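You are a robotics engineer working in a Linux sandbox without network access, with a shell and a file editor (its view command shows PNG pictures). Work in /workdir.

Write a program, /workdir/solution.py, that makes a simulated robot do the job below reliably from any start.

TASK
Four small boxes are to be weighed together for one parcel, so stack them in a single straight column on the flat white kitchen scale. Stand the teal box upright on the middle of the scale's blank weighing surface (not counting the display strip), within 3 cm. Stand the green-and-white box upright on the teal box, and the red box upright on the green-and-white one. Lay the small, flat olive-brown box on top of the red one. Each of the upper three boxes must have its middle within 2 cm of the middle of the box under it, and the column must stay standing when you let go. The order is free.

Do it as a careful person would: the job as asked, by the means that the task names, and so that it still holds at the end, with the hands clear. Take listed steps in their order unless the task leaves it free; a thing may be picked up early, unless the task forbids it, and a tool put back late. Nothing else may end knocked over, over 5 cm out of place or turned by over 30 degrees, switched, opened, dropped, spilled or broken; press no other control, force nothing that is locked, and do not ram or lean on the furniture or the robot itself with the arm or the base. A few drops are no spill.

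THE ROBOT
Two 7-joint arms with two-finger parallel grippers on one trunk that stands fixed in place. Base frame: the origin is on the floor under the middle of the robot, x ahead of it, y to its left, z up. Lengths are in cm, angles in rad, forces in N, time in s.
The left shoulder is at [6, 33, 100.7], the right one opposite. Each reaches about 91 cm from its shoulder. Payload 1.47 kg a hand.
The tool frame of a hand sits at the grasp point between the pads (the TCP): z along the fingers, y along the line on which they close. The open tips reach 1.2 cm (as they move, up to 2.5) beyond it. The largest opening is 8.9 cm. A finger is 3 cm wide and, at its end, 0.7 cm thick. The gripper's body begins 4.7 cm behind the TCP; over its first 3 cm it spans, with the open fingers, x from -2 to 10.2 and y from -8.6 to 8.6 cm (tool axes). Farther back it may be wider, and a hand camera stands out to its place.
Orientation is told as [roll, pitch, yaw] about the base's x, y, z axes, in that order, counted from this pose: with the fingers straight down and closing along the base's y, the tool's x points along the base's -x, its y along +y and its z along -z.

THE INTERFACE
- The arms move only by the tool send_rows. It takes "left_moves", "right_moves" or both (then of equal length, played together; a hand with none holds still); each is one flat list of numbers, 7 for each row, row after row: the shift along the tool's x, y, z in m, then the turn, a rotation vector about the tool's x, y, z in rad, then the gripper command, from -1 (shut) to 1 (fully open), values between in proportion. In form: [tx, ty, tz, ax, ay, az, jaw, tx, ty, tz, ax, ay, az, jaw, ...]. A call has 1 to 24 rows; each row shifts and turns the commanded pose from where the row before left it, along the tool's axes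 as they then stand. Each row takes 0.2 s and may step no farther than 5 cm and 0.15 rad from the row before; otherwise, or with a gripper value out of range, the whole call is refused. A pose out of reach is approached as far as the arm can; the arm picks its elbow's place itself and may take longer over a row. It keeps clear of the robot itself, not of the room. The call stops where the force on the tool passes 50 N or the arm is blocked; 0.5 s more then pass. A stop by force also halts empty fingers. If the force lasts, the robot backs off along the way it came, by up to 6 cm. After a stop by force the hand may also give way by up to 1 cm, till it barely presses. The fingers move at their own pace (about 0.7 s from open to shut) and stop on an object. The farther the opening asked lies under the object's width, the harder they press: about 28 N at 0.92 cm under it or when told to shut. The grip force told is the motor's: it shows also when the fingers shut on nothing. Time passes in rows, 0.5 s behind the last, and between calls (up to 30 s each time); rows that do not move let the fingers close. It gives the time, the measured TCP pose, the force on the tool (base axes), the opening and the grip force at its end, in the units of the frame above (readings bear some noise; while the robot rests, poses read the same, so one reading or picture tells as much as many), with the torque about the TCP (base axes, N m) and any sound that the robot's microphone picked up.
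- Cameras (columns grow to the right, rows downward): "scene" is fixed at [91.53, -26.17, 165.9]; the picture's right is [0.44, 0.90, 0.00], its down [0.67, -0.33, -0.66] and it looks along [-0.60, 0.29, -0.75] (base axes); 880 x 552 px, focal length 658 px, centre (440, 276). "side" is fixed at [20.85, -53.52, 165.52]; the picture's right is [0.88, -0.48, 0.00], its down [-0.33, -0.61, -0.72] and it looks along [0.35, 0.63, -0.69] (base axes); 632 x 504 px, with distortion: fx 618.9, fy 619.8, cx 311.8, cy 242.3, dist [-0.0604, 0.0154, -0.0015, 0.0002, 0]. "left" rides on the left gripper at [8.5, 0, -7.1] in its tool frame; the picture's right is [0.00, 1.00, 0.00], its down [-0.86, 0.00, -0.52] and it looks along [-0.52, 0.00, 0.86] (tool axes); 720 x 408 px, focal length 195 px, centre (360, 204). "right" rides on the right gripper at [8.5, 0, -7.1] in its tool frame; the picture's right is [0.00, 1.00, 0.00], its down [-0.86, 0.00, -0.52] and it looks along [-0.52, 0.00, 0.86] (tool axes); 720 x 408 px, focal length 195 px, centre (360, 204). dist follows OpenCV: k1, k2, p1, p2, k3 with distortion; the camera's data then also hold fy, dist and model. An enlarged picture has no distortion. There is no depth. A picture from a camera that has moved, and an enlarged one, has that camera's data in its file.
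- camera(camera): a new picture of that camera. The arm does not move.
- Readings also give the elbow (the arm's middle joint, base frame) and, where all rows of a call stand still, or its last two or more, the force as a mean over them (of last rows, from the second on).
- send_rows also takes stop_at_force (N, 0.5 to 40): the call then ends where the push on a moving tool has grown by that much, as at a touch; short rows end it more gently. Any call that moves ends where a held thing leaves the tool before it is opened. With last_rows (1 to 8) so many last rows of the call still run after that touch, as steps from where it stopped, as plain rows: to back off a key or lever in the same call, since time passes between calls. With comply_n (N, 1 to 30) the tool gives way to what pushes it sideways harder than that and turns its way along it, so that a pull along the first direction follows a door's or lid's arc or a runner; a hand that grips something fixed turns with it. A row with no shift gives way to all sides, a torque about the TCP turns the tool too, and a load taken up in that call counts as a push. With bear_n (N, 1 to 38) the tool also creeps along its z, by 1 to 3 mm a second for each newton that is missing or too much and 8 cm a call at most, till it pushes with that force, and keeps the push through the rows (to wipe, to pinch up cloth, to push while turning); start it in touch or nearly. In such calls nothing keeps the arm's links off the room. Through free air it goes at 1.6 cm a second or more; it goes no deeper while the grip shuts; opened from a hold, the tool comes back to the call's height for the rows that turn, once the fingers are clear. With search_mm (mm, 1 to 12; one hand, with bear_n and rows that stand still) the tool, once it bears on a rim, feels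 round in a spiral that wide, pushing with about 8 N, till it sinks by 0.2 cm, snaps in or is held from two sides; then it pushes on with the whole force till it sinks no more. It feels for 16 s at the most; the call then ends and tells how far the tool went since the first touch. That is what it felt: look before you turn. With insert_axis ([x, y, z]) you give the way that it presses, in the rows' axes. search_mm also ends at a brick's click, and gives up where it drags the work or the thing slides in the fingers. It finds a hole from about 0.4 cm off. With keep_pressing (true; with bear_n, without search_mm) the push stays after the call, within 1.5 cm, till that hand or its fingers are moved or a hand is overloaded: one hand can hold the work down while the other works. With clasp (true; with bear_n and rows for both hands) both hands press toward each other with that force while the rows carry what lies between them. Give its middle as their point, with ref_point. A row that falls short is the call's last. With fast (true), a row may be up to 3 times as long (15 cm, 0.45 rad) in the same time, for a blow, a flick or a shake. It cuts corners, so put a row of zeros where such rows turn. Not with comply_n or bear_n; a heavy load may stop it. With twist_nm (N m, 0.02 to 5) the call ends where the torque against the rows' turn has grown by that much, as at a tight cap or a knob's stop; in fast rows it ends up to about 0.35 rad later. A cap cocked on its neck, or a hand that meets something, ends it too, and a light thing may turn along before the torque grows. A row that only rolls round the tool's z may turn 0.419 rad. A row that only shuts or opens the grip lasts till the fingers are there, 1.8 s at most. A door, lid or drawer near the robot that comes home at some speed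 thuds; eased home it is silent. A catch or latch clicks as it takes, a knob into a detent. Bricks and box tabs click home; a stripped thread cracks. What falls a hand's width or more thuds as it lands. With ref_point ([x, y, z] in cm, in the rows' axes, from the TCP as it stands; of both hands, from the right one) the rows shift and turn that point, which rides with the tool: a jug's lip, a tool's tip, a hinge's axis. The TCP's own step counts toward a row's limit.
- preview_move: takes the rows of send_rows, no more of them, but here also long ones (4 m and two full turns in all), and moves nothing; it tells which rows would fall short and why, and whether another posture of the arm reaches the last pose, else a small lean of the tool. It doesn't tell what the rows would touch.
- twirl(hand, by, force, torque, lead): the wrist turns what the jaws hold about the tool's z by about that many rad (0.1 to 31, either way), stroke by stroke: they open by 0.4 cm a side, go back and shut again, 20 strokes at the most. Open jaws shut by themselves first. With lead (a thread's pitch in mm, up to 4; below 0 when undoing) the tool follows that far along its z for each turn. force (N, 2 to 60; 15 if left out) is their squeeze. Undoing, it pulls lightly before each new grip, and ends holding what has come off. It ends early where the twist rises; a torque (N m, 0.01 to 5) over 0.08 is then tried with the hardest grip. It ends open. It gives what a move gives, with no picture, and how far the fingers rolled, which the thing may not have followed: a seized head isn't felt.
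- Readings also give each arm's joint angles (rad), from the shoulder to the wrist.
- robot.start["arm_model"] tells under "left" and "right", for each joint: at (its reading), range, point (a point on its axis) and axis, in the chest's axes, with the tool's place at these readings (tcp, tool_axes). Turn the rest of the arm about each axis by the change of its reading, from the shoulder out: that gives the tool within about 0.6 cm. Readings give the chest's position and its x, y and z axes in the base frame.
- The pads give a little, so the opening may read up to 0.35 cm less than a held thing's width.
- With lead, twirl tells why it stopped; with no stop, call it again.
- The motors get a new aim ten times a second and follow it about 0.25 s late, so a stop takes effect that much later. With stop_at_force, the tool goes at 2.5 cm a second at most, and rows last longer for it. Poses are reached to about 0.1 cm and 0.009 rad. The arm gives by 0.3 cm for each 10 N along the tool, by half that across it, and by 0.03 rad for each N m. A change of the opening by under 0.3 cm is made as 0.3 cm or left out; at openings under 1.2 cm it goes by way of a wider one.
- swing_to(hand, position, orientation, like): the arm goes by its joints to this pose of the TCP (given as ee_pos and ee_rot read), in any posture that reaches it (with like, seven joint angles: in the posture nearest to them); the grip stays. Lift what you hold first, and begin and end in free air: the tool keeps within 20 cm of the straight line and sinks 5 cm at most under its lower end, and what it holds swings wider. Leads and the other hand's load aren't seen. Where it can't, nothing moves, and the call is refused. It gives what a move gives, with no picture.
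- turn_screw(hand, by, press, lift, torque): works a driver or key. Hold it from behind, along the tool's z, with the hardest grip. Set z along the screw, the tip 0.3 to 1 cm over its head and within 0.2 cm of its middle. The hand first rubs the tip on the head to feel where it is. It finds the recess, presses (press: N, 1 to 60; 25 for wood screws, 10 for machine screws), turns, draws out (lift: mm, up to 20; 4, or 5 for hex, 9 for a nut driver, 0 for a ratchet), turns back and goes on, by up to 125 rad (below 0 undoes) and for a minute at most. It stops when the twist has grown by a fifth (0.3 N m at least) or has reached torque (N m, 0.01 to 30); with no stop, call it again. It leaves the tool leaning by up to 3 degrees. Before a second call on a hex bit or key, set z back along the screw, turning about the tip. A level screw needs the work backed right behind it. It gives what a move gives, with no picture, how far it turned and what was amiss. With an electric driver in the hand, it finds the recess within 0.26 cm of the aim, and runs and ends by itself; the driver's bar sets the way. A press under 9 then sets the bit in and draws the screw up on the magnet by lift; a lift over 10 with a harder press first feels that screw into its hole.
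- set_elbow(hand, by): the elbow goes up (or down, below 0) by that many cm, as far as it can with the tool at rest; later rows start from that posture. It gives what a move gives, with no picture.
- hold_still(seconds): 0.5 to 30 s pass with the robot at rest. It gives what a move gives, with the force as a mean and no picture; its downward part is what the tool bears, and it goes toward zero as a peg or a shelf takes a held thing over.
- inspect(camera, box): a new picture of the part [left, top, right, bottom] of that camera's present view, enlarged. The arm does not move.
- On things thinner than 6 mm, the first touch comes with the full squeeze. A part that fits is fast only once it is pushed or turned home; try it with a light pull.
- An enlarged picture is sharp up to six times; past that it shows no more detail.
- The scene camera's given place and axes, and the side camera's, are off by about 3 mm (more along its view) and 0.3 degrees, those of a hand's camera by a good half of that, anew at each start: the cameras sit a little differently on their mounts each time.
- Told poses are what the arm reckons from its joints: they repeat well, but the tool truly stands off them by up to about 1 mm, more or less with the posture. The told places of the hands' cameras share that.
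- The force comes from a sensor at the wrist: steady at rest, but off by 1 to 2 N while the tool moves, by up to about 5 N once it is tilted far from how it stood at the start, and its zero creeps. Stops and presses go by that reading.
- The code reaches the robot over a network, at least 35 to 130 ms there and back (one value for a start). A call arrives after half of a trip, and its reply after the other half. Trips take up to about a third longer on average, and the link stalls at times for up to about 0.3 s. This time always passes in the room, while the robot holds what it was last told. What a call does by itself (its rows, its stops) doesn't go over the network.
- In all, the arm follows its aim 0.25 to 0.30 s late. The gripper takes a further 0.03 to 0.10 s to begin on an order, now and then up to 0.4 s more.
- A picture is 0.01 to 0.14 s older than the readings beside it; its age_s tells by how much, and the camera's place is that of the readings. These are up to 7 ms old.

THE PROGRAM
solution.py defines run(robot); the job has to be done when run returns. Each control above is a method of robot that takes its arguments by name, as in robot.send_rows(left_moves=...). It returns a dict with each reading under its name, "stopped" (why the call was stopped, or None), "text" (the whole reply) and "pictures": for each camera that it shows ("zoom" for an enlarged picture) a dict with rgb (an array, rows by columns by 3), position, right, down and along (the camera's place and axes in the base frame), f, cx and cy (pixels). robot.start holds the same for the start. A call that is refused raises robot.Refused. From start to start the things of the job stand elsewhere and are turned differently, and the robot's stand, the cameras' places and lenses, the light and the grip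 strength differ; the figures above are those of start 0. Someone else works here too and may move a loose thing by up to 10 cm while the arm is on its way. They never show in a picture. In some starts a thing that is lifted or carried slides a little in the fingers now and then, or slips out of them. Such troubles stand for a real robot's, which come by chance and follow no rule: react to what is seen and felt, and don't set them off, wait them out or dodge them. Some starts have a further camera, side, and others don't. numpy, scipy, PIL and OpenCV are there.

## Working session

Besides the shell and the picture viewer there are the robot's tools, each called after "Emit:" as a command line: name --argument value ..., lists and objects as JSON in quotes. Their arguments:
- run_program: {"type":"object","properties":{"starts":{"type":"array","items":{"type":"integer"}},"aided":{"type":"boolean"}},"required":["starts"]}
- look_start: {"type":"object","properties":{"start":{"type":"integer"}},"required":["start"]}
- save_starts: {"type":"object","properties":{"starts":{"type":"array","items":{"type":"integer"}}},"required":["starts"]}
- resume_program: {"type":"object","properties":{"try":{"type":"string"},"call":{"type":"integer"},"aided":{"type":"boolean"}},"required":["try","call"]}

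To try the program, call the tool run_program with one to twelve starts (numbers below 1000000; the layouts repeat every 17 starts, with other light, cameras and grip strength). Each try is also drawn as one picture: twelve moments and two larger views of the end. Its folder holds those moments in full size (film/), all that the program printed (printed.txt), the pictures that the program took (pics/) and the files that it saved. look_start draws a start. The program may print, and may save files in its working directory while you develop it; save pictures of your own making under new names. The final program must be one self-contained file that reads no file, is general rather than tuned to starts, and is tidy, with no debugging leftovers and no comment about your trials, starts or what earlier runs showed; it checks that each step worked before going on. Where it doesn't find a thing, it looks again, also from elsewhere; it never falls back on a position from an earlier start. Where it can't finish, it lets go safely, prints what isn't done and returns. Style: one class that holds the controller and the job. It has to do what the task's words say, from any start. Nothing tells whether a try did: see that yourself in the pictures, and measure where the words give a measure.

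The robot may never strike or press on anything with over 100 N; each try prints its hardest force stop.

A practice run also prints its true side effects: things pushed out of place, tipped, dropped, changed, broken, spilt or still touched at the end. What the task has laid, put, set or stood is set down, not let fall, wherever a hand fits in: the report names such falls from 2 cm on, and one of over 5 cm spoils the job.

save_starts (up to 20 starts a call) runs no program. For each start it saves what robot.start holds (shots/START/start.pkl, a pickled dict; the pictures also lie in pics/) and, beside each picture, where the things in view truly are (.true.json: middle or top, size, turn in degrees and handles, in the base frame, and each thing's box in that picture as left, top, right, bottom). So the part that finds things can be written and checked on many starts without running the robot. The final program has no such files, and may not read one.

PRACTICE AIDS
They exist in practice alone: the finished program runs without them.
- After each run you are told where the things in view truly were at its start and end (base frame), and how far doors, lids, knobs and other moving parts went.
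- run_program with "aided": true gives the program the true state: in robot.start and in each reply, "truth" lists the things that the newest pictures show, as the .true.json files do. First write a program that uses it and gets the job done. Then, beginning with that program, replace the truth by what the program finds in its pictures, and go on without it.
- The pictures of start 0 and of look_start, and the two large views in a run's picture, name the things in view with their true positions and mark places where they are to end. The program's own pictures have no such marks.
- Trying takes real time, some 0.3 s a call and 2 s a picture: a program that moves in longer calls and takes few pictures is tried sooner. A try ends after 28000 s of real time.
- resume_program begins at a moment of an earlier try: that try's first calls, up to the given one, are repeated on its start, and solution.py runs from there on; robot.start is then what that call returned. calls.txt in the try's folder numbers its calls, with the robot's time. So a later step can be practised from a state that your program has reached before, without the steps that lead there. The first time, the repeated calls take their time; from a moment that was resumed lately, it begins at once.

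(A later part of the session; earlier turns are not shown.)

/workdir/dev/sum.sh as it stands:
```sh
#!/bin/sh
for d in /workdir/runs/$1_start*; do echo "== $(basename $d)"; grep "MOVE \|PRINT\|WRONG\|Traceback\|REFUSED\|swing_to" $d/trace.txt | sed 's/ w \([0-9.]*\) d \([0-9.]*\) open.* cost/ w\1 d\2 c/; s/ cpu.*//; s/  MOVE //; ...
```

Emit:
run_program --starts '[208,209,210,211,212,213,214,215,216]' --aided true

```text
start 208: the program ran to its end; ended at 381 s after 210 calls; force stops 0; side effects: none; picture: runs/013_start208/film.png
truly, at the start (base frame, cm): jar lid box middle [43.7, 6.4, 95.7], turned -90.0 degrees; kitchen scale pan top [50.2, -9.0, 93.8], turned 90.0 degrees; jelly powder box middle [64.3, 16.4, 95.5], turned -90.0 degrees; jelly powder box middle [56.4, 29.0, 95.5], turned 0.0 degrees; toothpick box middle [39.7, 41.1, 93.2], turned -90.0 degrees; kitchen scale middle [52.0, -9.0, 92.9], turned 90.0 degrees; kitchen scale tare button middle [60.6, -3.5, 93.9], slid to -0.0 (shut 0.0, open 0.2); chilled dough ball middle [55.0, 42.0, 95.2], turned -90.0 degrees
truly, at the end (base frame, cm): jar lid box middle [50.4, -9.2, 97.5], turned 137.0 degrees; kitchen scale pan top [50.2, -9.0, 93.8], turned 90.0 degrees; jelly powder box middle [50.5, -9.1, 104.8], turned -44.0 degrees; jelly powder box middle [50.3, -8.9, 111.8], turned -44.0 degrees; toothpick box middle [50.7, -8.9, 116.5], turned -43.0 degrees; teaspoon middle [45.0, 70.0, 92.3], turned -20.0 degrees; chilled dough ball middle [55.0, 55.0, 95.2], turned -90.0 degrees; dinner bun middle [49.2, 98.9, 94.5]; pastry board middle [55.0, 48.0, 92.8], turned -88.0 degrees; chilled dough ball middle [57.0, 48.5, 95.2], turned -90.0 degrees; chilled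 dough ball middle [55.0, 42.0, 95.2], turned -90.0 degrees; dinner bun middle [61.0, 99.5, 94.2]; baking sheet middle [55.0, 104.0, 93.0], turned 0.0 degrees; dinner bun middle [48.8, 108.9, 94.3]
truly, parts that move: kitchen scale tare button slides from 0 (shut) to 2 (open) mm: -0 at the start, -0 to -0 on the way, -0 at the end
The red box has slipped out of the fingers.
Done: the four boxes stand in one column on the scale.
clock 380.8 calls 210

start 209: the program ran to its end; ended at 216 s after 149 calls; force stops 0; side effects: lidbox was dropped, not set down; jar lid box was let fall 6 cm into its place; picture: runs/013_start209/film.png
truly, at the start (base frame, cm): jar lid box middle [52.6, 2.3, 95.7], turned -90.0 degrees; kitchen scale pan top [55.2, -14.0, 93.8], turned 90.0 degrees; jelly powder box middle [65.2, 1.4, 95.5], turned -90.0 degrees; jelly powder box middle [68.0, 19.5, 95.5], turned 0.0 degrees; toothpick box middle [54.5, 20.6, 93.2], turned -90.0 degrees; kitchen scale middle [57.0, -14.0, 92.9], turned 90.0 degrees; kitchen scale tare button middle [65.6, -8.5, 93.9], slid to -0.0 (shut 0.0, open 0.2); chilled dough ball middle [60.0, 37.0, 95.2], turned -90.0 degrees
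truly, at the end (base frame, cm): jar lid box middle [55.3, -14.2, 97.5], turned 135.0 degrees; kitchen scale pan top [55.2, -14.0, 93.8], turned 90.0 degrees; jelly powder box middle [54.9, -13.9, 104.8], turned -45.0 degrees; jelly powder box middle [54.8, -13.9, 111.8], turned -45.0 degrees; toothpick box middle [54.7, -13.7, 116.5], turned -45.0 degrees; kitchen scale middle [57.0, -14.0, 92.9], turned 90.0 degrees; kitchen scale tare button middle [65.6, -8.5, 93.9], slid to -0.0 (shut 0.0, open 0.2); pie plate middle [79.0, -12.0, 93.2], turned -90.0 degrees
truly, parts that move: kitchen scale tare button slides from 0 (shut) to 2 (open) mm: -0 at the start, -0 to -0 on the way, -0 at the end
The teal box has slipped out of the fingers.
Done: the four boxes stand in one column on the scale.
clock 212.0 calls 149

start 210: the program ran to its end; ended at 555 s after 334 calls; force stops 0; side effects: none; picture: runs/013_start210/film.png
truly, at the start (base frame, cm): jar lid box middle [66.6, -1.8, 95.7], turned -90.0 degrees; kitchen scale pan top [50.2, -19.0, 93.8], turned 90.0 degrees; jelly powder box middle [59.4, -2.8, 95.5], turned -90.0 degrees; jelly powder box middle [61.6, 11.0, 95.5], turned 0.0 degrees; toothpick box middle [47.8, 9.1, 93.2], turned -90.0 degrees; stirring spoon middle [43.5, 36.0, 160.3], turned 170.0 degrees; chilled dough ball middle [55.0, 32.0, 95.2], turned -90.0 degrees; kitchen scale middle [52.0, -19.0, 92.9], turned 90.0 degrees; chilled dough ball middle [57.0, 38.5, 95.2], turned -90.0 degrees; pastry board middle [55.0, 38.0, 92.8], turned -88.0 degrees; kitchen scale tare button middle [60.6, -13.5, 93.9], slid to -0.0 (shut 0.0, open 0.2)
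truly, at the end (base frame, cm): jar lid box middle [50.1, -19.1, 97.5], turned -1.0 degrees; kitchen scale pan top [50.2, -19.0, 93.8], turned 90.0 degrees; jelly powder box middle [50.1, -19.0, 104.8], turned 179.0 degrees; jelly powder box middle [50.0, -19.0, 111.8], turned -1.0 degrees; toothpick box middle [49.9, -19.1, 116.5], turned -1.0 degrees; teaspoon middle [45.0, 60.0, 92.3], turned -20.0 degrees; baking sheet middle [55.0, 94.0, 93.0], turned 0.0 degrees; chilled dough ball middle [55.0, 45.0, 95.2], turned -90.0 degrees; pastry board middle [55.0, 38.0, 92.8], turned -88.0 degrees; chilled dough ball middle [57.0, 38.5, 95.2], turned -90.0 degrees
truly, parts that move: kitchen scale tare button slides from 0 (shut) to 2 (open) mm: -0 at the start, -0 to -0 on the way, -0 at the end
The green box has slipped out of the fingers.
The red box has slipped out of the fingers.
Done: the four boxes stand in one column on the scale.
clock 554.9 calls 334

start 211: the program ran to its end; ended at 346 s after 222 calls; force stops 0; side effects: none; picture: runs/013_start211/film.png
truly, at the start (base frame, cm): jar lid box middle [41.8, -2.0, 95.7], turned -90.0 degrees; kitchen scale pan top [50.2, -19.0, 93.8], turned 90.0 degrees; jelly powder box middle [58.4, 3.0, 95.5], turned -90.0 degrees; jelly powder box middle [62.0, 16.5, 95.5], turned 0.0 degrees; toothpick box middle [53.0, 15.6, 93.2], turned -90.0 degrees; kitchen scale middle [52.0, -19.0, 92.9], turned 90.0 degrees; kitchen scale tare button middle [60.6, -13.5, 93.9], slid to -0.0 (shut 0.0, open 0.2); chilled dough ball middle [55.0, 32.0, 95.2], turned -90.0 degrees; chilled dough ball middle [57.0, 38.5, 95.2], turned -90.0 degrees; pastry board middle [55.0, 38.0, 92.8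], turned -88.0 degrees
truly, at the end (base frame, cm): jar lid box middle [50.7, -18.9, 97.5], turned 179.0 degrees; kitchen scale pan top [50.2, -19.0, 93.8], turned 90.0 degrees; jelly powder box middle [50.6, -18.8, 104.8], turned 179.0 degrees; jelly powder box middle [50.1, -18.8, 111.8], turned -1.0 degrees; toothpick box middle [50.0, -18.6, 116.5], turned -1.0 degrees; teaspoon middle [45.0, 60.0, 92.3], turned -20.0 degrees; dinner bun middle [49.2, 88.9, 94.5]; dinner bun middle [48.8, 98.9, 94.3]; baking sheet middle [55.0, 94.0, 93.0], turned 0.0 degrees; dinner bun middle [61.0, 89.5, 94.2]; chilled dough ball middle [55.0, 45.0, 95.2], turned -90.0 degrees; dinner bun middle [60.9, 99.1, 94.4]; pastry board middle [55.0, 38.0, 92.8], turned -88.0 degrees; chilled dough ball middle [57.0, 38.5, 95.2], turned -90.0 degrees
truly, parts that move: kitchen scale tare button slides from 0 (shut) to 2 (open) mm: -0 at the start, -0 to -0 on the way, -0 at the end
The green box has slipped out of the fingers.
Things are not as they were last seen; planning again.
Done: the four boxes stand in one column on the scale.
clock 346.3 calls 222

start 212: the program ran to its end; ended at 251 s after 144 calls; force stops 0; side effects: none; picture: runs/013_start212/film.png
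truly, at the start (base frame, cm): jar lid box middle [42.9, 10.5, 95.7], turned -90.0 degrees; kitchen scale pan top [55.2, -19.0, 93.8], turned 90.0 degrees; jelly powder box middle [58.8, -3.6, 95.5], turned -90.0 degrees; jelly powder box middle [68.8, 14.6, 95.5], turned 0.0 degrees; toothpick box middle [53.7, 16.7, 93.2], turned -90.0 degrees; kitchen scale middle [57.0, -19.0, 92.9], turned 90.0 degrees; kitchen scale tare button middle [65.6, -13.5, 93.9], slid to -0.0 (shut 0.0, open 0.2)
truly, at the end (base frame, cm): jar lid box middle [55.5, -18.9, 97.5], turned 135.0 degrees; kitchen scale pan top [55.2, -19.0, 93.8], turned 90.0 degrees; jelly powder box middle [55.4, -18.8, 104.8], turned 135.0 degrees; jelly powder box middle [55.2, -18.8, 111.8], turned -45.0 degrees; toothpick box middle [55.0, -18.5, 116.5], turned 135.0 degrees; teaspoon middle [50.0, 60.0, 92.3], turned -20.0 degrees; dinner bun middle [54.2, 88.9, 94.5]; dinner bun middle [53.8, 98.9, 94.3]; baking sheet middle [60.0, 94.0, 93.0], turned 0.0 degrees; dinner bun middle [66.0, 89.5, 94.2]; chilled dough ball middle [60.0, 45.0, 95.2], turned -90.0 degrees; dinner bun middle [65.9, 99.1, 94.4]
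truly, parts that move: kitchen scale tare button slides from 0 (shut) to 2 (open) mm: -0 at the start, -0 to -0 on the way, -0 at the end
The teal box has slipped out of the fingers.
Done: the four boxes stand in one column on the scale.
clock 250.4 calls 144

start 213: the program ran to its end; ended at 216 s after 136 calls; force stops 0; side effects: none; picture: runs/013_start213/film.png
truly, at the start (base frame, cm): jar lid box middle [37.2, -17.5, 95.7], turned -90.0 degrees; kitchen scale pan top [50.2, -19.0, 93.8], turned 90.0 degrees; jelly powder box middle [64.4, 1.6, 95.5], turned -90.0 degrees; jelly powder box middle [59.2, 17.7, 95.5], turned 0.0 degrees; toothpick box middle [42.7, 10.5, 93.2], turned -90.0 degrees; kitchen scale middle [52.0, -19.0, 92.9], turned 90.0 degrees; stirring spoon middle [43.5, 36.0, 160.3], turned 170.0 degrees; kitchen scale tare button middle [60.6, -13.5, 93.9], slid to -0.0 (shut 0.0, open 0.2)
truly, at the end (base frame, cm): jar lid box middle [50.7, -18.9, 97.5], turned -180.0 degrees; kitchen scale pan top [50.2, -19.0, 93.8], turned 90.0 degrees; jelly powder box middle [50.3, -19.0, 104.8], turned -180.0 degrees; jelly powder box middle [50.4, -19.0, 111.8], turned 0.0 degrees; toothpick box middle [50.7, -19.2, 116.5], turned 0.0 degrees; teaspoon middle [45.0, 60.0, 92.3], turned -20.0 degrees; dinner bun middle [49.2, 88.9, 94.5]; dinner bun middle [48.8, 98.9, 94.3]; baking sheet middle [55.0, 94.0, 93.0], turned 0.0 degrees; dinner bun middle [61.0, 89.5, 94.2]; chilled dough ball middle [55.0, 45.0, 95.2], turned -90.0 degrees; dinner bun middle [60.9, 99.1, 94.4]; pastry board middle [55.0, 38.0, 92.8], turned -88.0 degrees; chilled dough ball middle [57.0, 38.5, 95.2], turned -90.0 degrees
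truly, parts that move: kitchen scale tare button slides from 0 (shut) to 2 (open) mm: -0 at the start, -0 to -0 on the way, -0 at the end
The teal box has slipped out of the fingers.
Done: the four boxes stand in one column on the scale.
clock 215.9 calls 136

start 214: the program ran to its end; ended at 313 s after 193 calls; force stops 0; side effects: none; picture: runs/013_start214/film.png
truly, at the start (base frame, cm): jar lid box middle [68.7, 11.6, 95.7], turned -90.0 degrees; kitchen scale pan top [50.2, -9.0, 93.8], turned 90.0 degrees; jelly powder box middle [70.8, 21.1, 95.5], turned -90.0 degrees; jelly powder box middle [57.5, 28.1, 95.5], turned 0.0 degrees; toothpick box middle [48.2, 8.7, 93.2], turned -90.0 degrees; chilled dough ball middle [55.0, 42.0, 95.2], turned -90.0 degrees; kitchen scale middle [52.0, -9.0, 92.9], turned 90.0 degrees; stirring spoon middle [43.5, 46.0, 160.3], turned 170.0 degrees; pastry board middle [55.0, 48.0, 92.8], turned -88.0 degrees; chilled dough ball middle [57.0, 48.5, 95.2], turned -90.0 degrees; kitchen scale tare button middle [60.6, -3.5, 93.9], slid to -0.0 (shut 0.0, open 0.2)
truly, at the end (base frame, cm): jar lid box middle [50.2, -9.5, 97.5], turned 0.0 degrees; kitchen scale pan top [50.2, -9.0, 93.8], turned 90.0 degrees; jelly powder box middle [50.7, -9.9, 104.8], turned 180.0 degrees; jelly powder box middle [50.1, -10.0, 111.8], turned 0.0 degrees; toothpick box middle [50.0, -9.9, 116.5], turned 0.0 degrees; teaspoon middle [45.0, 70.0, 92.3], turned -20.0 degrees; chilled dough ball middle [55.0, 55.0, 95.2], turned -90.0 degrees; dinner bun middle [49.2, 98.9, 94.5]; pastry board middle [55.0, 48.0, 92.8], turned -88.0 degrees; chilled dough ball middle [57.0, 48.5, 95.2], turned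 -90.0 degrees; chilled dough ball middle [55.0, 42.0, 95.2], turned -90.0 degrees; dinner bun middle [61.0, 99.5, 94.2]; baking sheet middle [55.0, 104.0, 93.0], turned 0.0 degrees; dinner bun middle [48.8, 108.9, 94.3]
truly, parts that move: kitchen scale tare button slides from 0 (shut) to 2 (open) mm: -0 at the start, -0 to -0 on the way, -0 at the end
The green box has slipped out of the fingers.
Done: the four boxes stand in one column on the scale.
clock 312.4 calls 193

start 215: the program ran to its end; ended at 574 s after 342 calls; force stops 0; side effects: none; picture: runs/013_start215/film.png
truly, at the start (base frame, cm): jar lid box middle [38.3, 3.8, 95.7], turned -90.0 degrees; kitchen scale pan top [50.2, -14.0, 93.8], turned 90.0 degrees; jelly powder box middle [56.7, 0.1, 95.5], turned -90.0 degrees; jelly powder box middle [61.8, 12.6, 95.5], turned 0.0 degrees; toothpick box middle [49.2, 16.2, 93.2], turned -90.0 degrees; chilled dough ball middle [55.0, 37.0, 95.2], turned -90.0 degrees; kitchen scale middle [52.0, -14.0, 92.9], turned 90.0 degrees; pastry board middle [55.0, 43.0, 92.8], turned -88.0 degrees; chilled dough ball middle [57.0, 43.5, 95.2], turned -90.0 degrees; chilled dough ball middle [55.0, 50.0, 95.2], turned -90.0 degrees; kitchen scale tare button middle [60.6, -8.5, 93.9], slid to -0.0 (shut 0.0, open 0.2)
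truly, at the end (base frame, cm): jar lid box middle [50.4, -14.1, 97.5], turned -180.0 degrees; kitchen scale pan top [50.2, -14.0, 93.8], turned 90.0 degrees; jelly powder box middle [50.6, -14.2, 104.8], turned -177.0 degrees; jelly powder box middle [50.4, -14.2, 111.8], turned 2.0 degrees; toothpick box middle [49.9, -14.1, 116.5], turned 2.0 degrees; teaspoon middle [45.0, 65.0, 92.3], turned -20.0 degrees; dinner bun middle [49.2, 93.9, 94.5]; chilled dough ball middle [55.0, 50.0, 95.2], turned -90.0 degrees; dinner bun middle [48.8, 103.9, 94.3]; baking sheet middle [55.0, 99.0, 93.0], turned 0.0 degrees; dinner bun middle [61.0, 94.5, 94.2]; pastry board middle [55.0, 43.0, 92.8], turned -88.0 degrees; chilled dough ball middle [57.0, 43.5, 95.2], turned -90.0 degrees; chilled dough ball middle [55.0, 37.0, 95.2], turned -90.0 degrees; dinner bun middle [60.9, 104.1, 94.4]
truly, parts that move: kitchen scale tare button slides from 0 (shut) to 2 (open) mm: -0 at the start, -0 to -0 on the way, -0 at the end
The green box has slipped out of the fingers.
The green box has slipped out of the fingers.
The green box has slipped out of the fingers.
The olive box has slipped out of the fingers.
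Done: the four boxes stand in one column on the scale.
clock 573.8 calls 342

start 216: the program ran to its end; ended at 300 s after 254 calls; force stops 0; side effects: jar lid box was let fall 5 cm into its place; picture: runs/013_start216/film.png
truly, at the start (base frame, cm): jar lid box middle [45.8, -1.6, 95.7], turned -90.0 degrees; kitchen scale pan top [45.2, -19.0, 93.8], turned 90.0 degrees; jelly powder box middle [58.3, -2.1, 95.5], turned -90.0 degrees; jelly powder box middle [56.9, 7.4, 95.5], turned 0.0 degrees; toothpick box middle [34.5, 28.1, 93.2], turned -91.0 degrees; chilled dough ball middle [50.0, 32.0, 95.2], turned -90.0 degrees; kitchen scale middle [47.0, -19.0, 92.9], turned 90.0 degrees; chilled dough ball middle [52.0, 38.5, 95.2], turned -90.0 degrees; pastry board middle [50.0, 38.0, 92.8], turned -88.0 degrees; kitchen scale tare button middle [55.6, -13.5, 93.9], slid to -0.0 (shut 0.0, open 0.2); chilled dough ball middle [50.0, 45.0, 95.2], turned -90.0 degrees
truly, at the end (base frame, cm): jar lid box middle [45.2, -19.0, 97.5], turned 0.0 degrees; kitchen scale pan top [45.2, -19.0, 93.8], turned 90.0 degrees; jelly powder box middle [45.1, -19.0, 104.8], turned 0.0 degrees; jelly powder box middle [44.9, -19.0, 111.8], turned 0.0 degrees; toothpick box middle [44.8, -18.9, 116.5], turned -180.0 degrees; teaspoon middle [40.0, 60.0, 92.3], turned -20.0 degrees; dinner bun middle [44.1, 88.9, 94.5]; baking sheet middle [50.0, 94.0, 93.0], turned 0.0 degrees; kitchen scale middle [47.0, -19.0, 92.9], turned 90.0 degrees; chilled dough ball middle [50.0, 45.0, 95.2], turned -90.0 degrees; kitchen scale tare button middle [55.6, -13.5, 93.9], slid to -0.0 (shut 0.0, open 0.2); chilled dough ball middle [52.0, 38.5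, 95.2], turned -90.0 degrees; pastry board middle [50.0, 38.0, 92.8], turned -88.0 degrees
truly, parts that move: kitchen scale tare button slides from 0 (shut) to 2 (open) mm: -0 at the start, -0 to -0 on the way, -0 at the end
The teal box has slipped out of the fingers.
Done: the four boxes stand in one column on the scale.
clock 296.6 calls 254
```

```bash
cd /workdir && sh dev/sum.sh 013; for s in 209 216; do grep -n "forced" -B3 -A8 runs/013_start$s/trace.txt | cut -c1-170; done
```

```text
== 013_start208
     red [56.88 29.43 95.18] yaw 0.0 tilt 0
     olive [39.99 41.88 92.93] yaw -90.0 tilt 0
teal right lean 0 w4.0 d4.9 c 0.0 stack [50.67 -8.67 97.23] yaw-45
     red [56.88 29.43 95.07] yaw 0.0 tilt 0
     olive [39.99 41.88 92.82] yaw -90.0 tilt 0
green left lean 12 w3.0 d4.9 c 0.4 stack [ 50.31  -9.01 104.37] yaw-45
     olive [39.99 41.88 93.03] yaw -90.0 tilt 0
red left lean 24 w3.0 d5.0 c 1.7 stack [ 50.4   -9.03 111.58] yaw135
PRINT forced drop of red 8.8 from the column
PRINT The red box has slipped out of the fingers.
     red [48.84  0.51 94.65] yaw -33.0 tilt 76
     olive [39.99 41.88 93.16] yaw -90.0 tilt 0
red right lean -32 w7.0 d2.4 c 4.5 counter [46.   10.   96.16] yaw-38
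red right lean -25 w3.0 d5.4 c 2.0 counter [46.   10.   95.41] yaw54
     olive [39.99 41.88 93.12] yaw -90.0 tilt 0
red right lean 12 w3.0 d4.9 c 0.4 stack [ 50.44  -8.99 111.67] yaw-44
     olive [39.99 41.88 93.13] yaw -90.0 tilt 0
olive left lean 24 w4.5 d1.9 c 1.9 stack [ 50.4   -8.95 116.43] yaw-44
PRINT Done: the four boxes stand in one column on the scale.
== 013_start209
teal right lean 0 w4.0 d4.9 c 0.0 stack [ 55.33 -14.    97.21] yaw-45
PRINT forced drop of teal 1.7 from the column
PRINT The teal box has slipped out of the fingers.
teal right lean 0 w4.0 d4.9 c 0.0 stack [ 55.  -14.   97.2] yaw135
green left lean 32 w3.0 d5.1 c 1.0 stack [ 55.04 -14.03 104.43] yaw135
red left lean 32 w3.0 d5.1 c 1.1 stack [ 54.98 -13.87 111.53] yaw135
olive left lean 32 w4.5 d1.9 c 1.3 stack [ 54.84 -13.76 116.37] yaw135
PRINT Done: the four boxes stand in one column on the scale.
== 013_start210
teal right lean 24 w7.5 d5.1 c 2.5 stack [ 50.33 -19.    97.12] yaw0
green right lean 12 w3.0 d4.9 c 0.1 stack [ 49.99 -18.98 104.54] yaw-0
PRINT The green box has slipped out of the fingers.
     green [59.46 -2.89 95.32] yaw -88.0 tilt 0
green right lean 12 w3.0 d4.9 c 0.1 stack [ 49.99 -18.98 104.62] yaw-0
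red right lean 32 w3.0 d5.1 c 0.9 stack [ 50.05 -18.96 111.63] yaw0
PRINT forced drop of red 8.3 from the column
PRINT The red box has slipped out of the fingers.
     teal [ 49.09 -19.83  97.4 ] yaw -7.0 tilt 0
     teal [ 49.31 -19.64  97.11] yaw -7.0 tilt 0
green right lean 0 w3.0 d5.0 c 1.3 counter [48.   -2.   95.35] yaw174
     teal [ 49.31 -19.64  97.04] yaw -7.0 tilt 0
teal right lean -3 w4.0 d3.6 c 3.3 counter [62.    0.   95.53] yaw23
     teal [62.02 -0.01 95.53] yaw 23.0 tilt 0
red right lean -25 w7.0 d2.4 c 6.2 counter [60.   12.   96.03] yaw14
     teal [62.02 -0.01 95.55] yaw 23.0 tilt 0
teal right lean 12 w4.0 d4.9 c 0.1 stack [ 50.   -19.    97.35] yaw-1
green right lean -0 w3.0 d5.0 c 0.0 stack [ 49.91 -19.09 104.6 ] yaw179
red left lean -25 w3.0 d5.4 c 2.2 counter [58.   0.  95.3] yaw89
red right lean 12 w3.0 d4.9 c 0.1 stack [ 49.97 -19.06 111.6 ] yaw-1
olive left lean 40 w4.5 d1.9 c 2.3 stack [ 49.92 -19.02 116.37] yaw179
PRINT Done: the four boxes stand in one column on the scale.
== 013_start211
teal right lean 0 w4.0 d4.9 c 0.0 stack [ 50.33 -19.    97.17] yaw-1
green right lean 12 w3.0 d4.9 c 0.3 stack [ 50.41 -18.98 104.3 ] yaw-1
PRINT forced drop of green 3.1 from the column
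PRINT The green box has slipped out of the fingers.
     green [51.68 -9.6  94.21] yaw 180.0 tilt 116
green left lean -24 w7.0 d2.4 c 3.9 counter [52.    0.   95.77] yaw27
     olive [47.2  15.95 92.77] yaw -91.0 tilt 0
PRINT Things are not as they were last seen; planning again.
green left lean 44 w7.0 d2.4 c 4.2 counter [46.    2.   95.77] yaw-153
green right lean -25 w3.0 d5.4 c 1.5 counter [48.    2.   95.02] yaw151
green right lean 0 w3.0 d5.0 c 0.0 stack [ 50.39 -18.96 104.37] yaw180
red right lean 32 w3.0 d5.1 c 1.5 stack [ 50.37 -18.88 111.38] yaw179
olive right lean 0 w4.5 d1.9 c 1.1 stack [ 50.09 -18.94 116.15] yaw179
olive right lean 12 w7.5 d1.9 c 2.2 stack [ 50.09 -18.94 116.11] yaw-1
PRINT Done: the four boxes stand in one column on the scale.
== 013_start212
     red [68.89 15.28 95.05] yaw 0.0 tilt 0
     olive [54.01 17.57 92.8 ] yaw -90.0 tilt 0
teal right lean 0 w4.0 d4.9 c 1.0 stack [ 55.33 -18.67  97.1 ] yaw-44
PRINT forced drop of teal 3.0 from the column
PRINT The teal box has slipped out of the fingers.
     olive [54.01 17.57 93.17] yaw -90.0 tilt 0
teal right lean 0 w4.0 d4.9 c 0.0 stack [ 55.33 -19.    97.47] yaw135
     olive [54.01 17.57 93.27] yaw -90.0 tilt 0
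green right lean 12 w3.0 d4.9 c 0.2 stack [ 55.34 -18.6  104.82] yaw135
     red [68.89 15.28 95.66] yaw 0.0 tilt 0
     olive [54.01 17.57 93.41] yaw -90.0 tilt 0
red left lean 40 w3.0 d5.1 c 1.5 stack [ 55.3  -18.56 111.96] yaw135
     olive [54.01 17.57 93.35] yaw -90.0 tilt 0
olive right lean 12 w4.5 d1.9 c 1.5 stack [ 55.06 -18.66 116.65] yaw-45
PRINT Done: the four boxes stand in one column on the scale.
== 013_start213
     teal [ 37.07 -17.8   94.75] yaw -90.0 tilt 0
     green [64.33  1.56 94.5 ] yaw -90.0 tilt 0
     red [59.45 18.06 94.5 ] yaw 0.0 tilt 0
     olive [42.67 10.54 92.25] yaw -90.0 tilt 0
teal right lean 0 w4.0 d4.9 c 1.5 stack [ 50.33 -19.33  96.55] yaw-179
PRINT forced drop of teal 5.5 from the column
PRINT The teal box has slipped out of the fingers.
teal right lean 0 w4.0 d4.9 c 0.0 stack [ 50.33 -19.    97.06] yaw180
green right lean 24 w3.0 d5.0 c 0.9 stack [ 50.31 -18.95 104.49] yaw-180
red right lean 32 w3.0 d5.1 c 1.4 stack [ 50.27 -19.04 111.61] yaw-180
olive right lean 12 w4.5 d1.9 c 0.9 stack [ 50.18 -19.03 116.43] yaw180
PRINT Done: the four boxes stand in one column on the scale.
== 013_start214
     teal [69.7  11.75 95.11] yaw -90.0 tilt 0
     red [57.99 28.37 94.86] yaw 0.0 tilt 0
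     olive [48.69  8.52 92.61] yaw -90.0 tilt 0
teal left lean 32 w4.0 d5.3 c 2.0 stack [50.33 -9.33 96.91] yaw180
green left lean 24 w3.0 d5.0 c 1.4 stack [ 50.39  -9.35 104.42] yaw0
PRINT forced drop of green 5.4 from the column
PRINT The green box has slipped out of the fingers.
     green [57.1  -2.9  97.01] yaw 0.0 tilt 114
green left lean -25 w7.0 d2.4 c 6.2 counter [58.    6.   95.96] yaw-122
green left lean -25 w3.0 d5.4 c 3.9 counter [58.    6.   95.21] yaw60
green right lean 12 w3.0 d4.9 c 0.2 stack [ 50.19  -9.97 104.46] yaw0
red left lean 32 w3.0 d5.1 c 1.2 stack [ 50.33  -9.95 111.59] yaw-180
olive left lean 32 w4.5 d1.9 c 1.2 stack [ 50.33  -9.91 116.38] yaw-180
PRINT Done: the four boxes stand in one column on the scale.
== 013_start215
teal right lean 0 w4.0 d4.9 c 1.0 stack [ 50.33 -14.    97.7 ] yaw0
green right lean 12 w3.0 d4.9 c 0.1 stack [ 50.03 -14.   104.74] yaw0
PRINT forced drop of green 5.6 from the column
PRINT The green box has slipped out of the fingers.
green right lean -25 w7.0 d2.4 c 3.9 counter [50.    4.   96.24] yaw-34
green left lean -25 w3.0 d5.4 c 1.9 counter [50.    4.   95.52] yaw-168
green right lean 0 w3.0 d5.0 c 0.0 stack [ 50.15 -14.24 104.79] yaw-177
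PRINT The green box has slipped out of the fingers.
green left lean -25 w7.0 d2.4 c 4.2 counter [44.    4.   96.23] yaw157
green right lean -25 w3.0 d5.4 c 1.8 counter [44.    4.   95.47] yaw-53
PRINT The green box has slipped out of the fingers.
green right lean 0 w3.0 d5.0 c 0.0 stack [ 50.14 -14.24 104.8 ] yaw3
red right lean 32 w3.0 d5.1 c 1.0 stack [ 50.15 -14.16 111.8 ] yaw-177
olive left lean 32 w4.5 d1.9 c 1.8 stack [ 50.02 -14.18 116.54] yaw-178
PRINT The olive box has slipped out of the fingers.
olive left lean 32 w4.5 d1.9 c 1.8 stack [ 50.02 -14.18 116.53] yaw-178
PRINT Done: the four boxes stand in one column on the scale.
== 013_start216
     olive [34.27 28.81 93.01] yaw -91.0 tilt 0
teal left lean 24 w4.0 d5.1 c 0.5 stack [ 45.   -19.    97.31] yaw-179
PRINT forced drop of teal 4.6 from the column
PRINT The teal box has slipped out of the fingers.
     olive [34.27 28.81 93.12] yaw -91.0 tilt 0
teal left lean 24 w4.0 d5.1 c 0.5 stack [ 45.   -18.67  97.42] yaw180
     olive [34.27 28.81 93.22] yaw -91.0 tilt 0
green left lean 32 w3.0 d5.1 c 1.1 stack [ 45.22 -18.99 104.77] yaw180
     olive [34.27 28.81 93.33] yaw -91.0 tilt 0
red left lean 32 w3.0 d5.1 c 1.8 stack [ 45.   -18.92 111.88] yaw180
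     olive [34.27 28.81 93.4 ] yaw -91.0 tilt 0
olive left lean 40 w4.5 d1.9 c 3.9 stack [ 44.83 -18.96 116.7 ] yaw-180
244 swing_to left 0 {'hand': 'left', 'position': [31.92, 72.04, 105.93], 'orientation': [0.001, -0.005, 2.543], 'like': [0.0, 0.0,
PRINT Done: the four boxes stand in one column on the scale.
20-13 send_rows right 1 {} t=27.7 [52.75  2.15 96.73] [ 0.    0.   -1.57] [0.1 0.  0.2] 3.92 24.3 q[ 0.7  0.4 -0.1] sag-0  
21-14 send_rows right 7 {} t=29.7 [ 52.72   2.06 104.27] [ 0.    0.   -1.57] [ 0.1 -0.1 -0.9] 3.92 25.0 q[ 0.7  0.4 -0.1] sag0  
22-15 send_rows right 17 {} t=33.9 [ 55.04 -11.95 104.32] [0.   0.   2.67] [ 0.3  0.3 -0.9] 3.92 25.0 q[ 0.8  0.2 -0.4] sag0  
23:PRINT forced drop of teal 1.7 from the column
24-16 send_rows right 1 {} t=34.9 [ 55.01 -11.96 104.3 ] [0.   0.   2.67] [-0.1  0.2  0. ] 4.84 0.1 q[ 0.8  0.2 -0.4] sag0  
25-17 hold_still left 0 {'seconds': 0.5} t=35.9 [ 31.92  71.99 105.72] [0.   0.   2.54] [ 0.3 -0.1  0.3] 8.89 0.1 q[ 0.4 -0.2 -1.3] sag0  
26-17 hold_still right 0 {'seconds': 0.5} t=35.9 [ 55.01 -11.96 104.28] [0.   0.   2.67] [-0.1  0.2 -0.1] 4.84 0.1 q[ 0.8  0.2 -0.4] sag0  
27-18 send_rows right 1 {} t=36.9 [ 55.01 -11.96 104.28] [0.   0.   2.67] [-0.1  0.2  0. ] 3.23 0.0 q[ 0.8  0.2 -0.4] sag0  
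28-PRINT The teal box has slipped out of the fingers.
29-19 send_rows right 4 {} t=38.3 [ 54.97 -11.92 106.24] [0.   0.   2.67] [0.1 0.3 0. ] 3.23 0.1 q[ 0.8  0.2 -0.4] sag0  
30-20 camera {'camera': 'right'} t=None
31-21 camera {'camera': 'scene'} t=None
29-22 send_rows left 1 {} t=37.5 [45.82 -0.74 97.16] [-0.    0.42  1.58] [-0.3  0.3  0. ] 3.88 26.9 q[ 0.8  0.  -0.2] sag-0  
30-23 send_rows left 7 {} t=39.5 [ 45.76  -0.78 104.76] [-0.    0.42  1.58] [-0.2  0.2 -0.9] 3.88 27.0 q[ 0.7 -0.  -0.2] sag0  
31-24 send_rows left 11 {} t=42.5 [ 45.39 -14.03 104.68] [-0.    0.42  2.75] [-0.2  0.1 -1. ] 3.88 27.1 q[ 1.   0.2 -0.1] sag0  
32:PRINT forced drop of teal 4.6 from the column
33-25 send_rows left 1 {} t=43.5 [ 45.36 -14.08 104.75] [-0.    0.42  2.74] [-0.1 -0.2 -0.2] 4.8 0.0 q[ 1.   0.2 -0.1] sag0  
34-26 hold_still left 0 {'seconds': 0.5} t=44.6 [ 45.36 -14.08 104.74] [-0.    0.42  2.74] [-0.2  0.  -0.2] 4.8 0.1 q[ 1.   0.2 -0.1] sag0  
35-26 hold_still right 0 {'seconds': 0.5} t=44.6 [ 32.69 -32.89 119.91] [0.   0.   0.01] [0.  0.2 0.2] 8.88 0.0 q[ 1.  -0.7 -0.5] sag3  
36-27 send_rows left 1 {} t=45.6 [ 45.36 -14.08 104.74] [-0.    0.42  2.74] [-0.2  0.  -0.2] 3.2 0.0 q[ 1.   0.2 -0.1] sag0  
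37-PRINT The teal box has slipped out of the fingers.
38-28 send_rows left 4 {} t=47.0 [ 45.34 -14.04 106.74] [-0.    0.42  2.75] [-0.3 -0.1 -0.2] 3.2 0.1 q[ 1.   0.2 -0.1] sag-0  
39-29 camera {'camera': 'left'} t=None
40-30 camera {'camera': 'scene'} t=None
```

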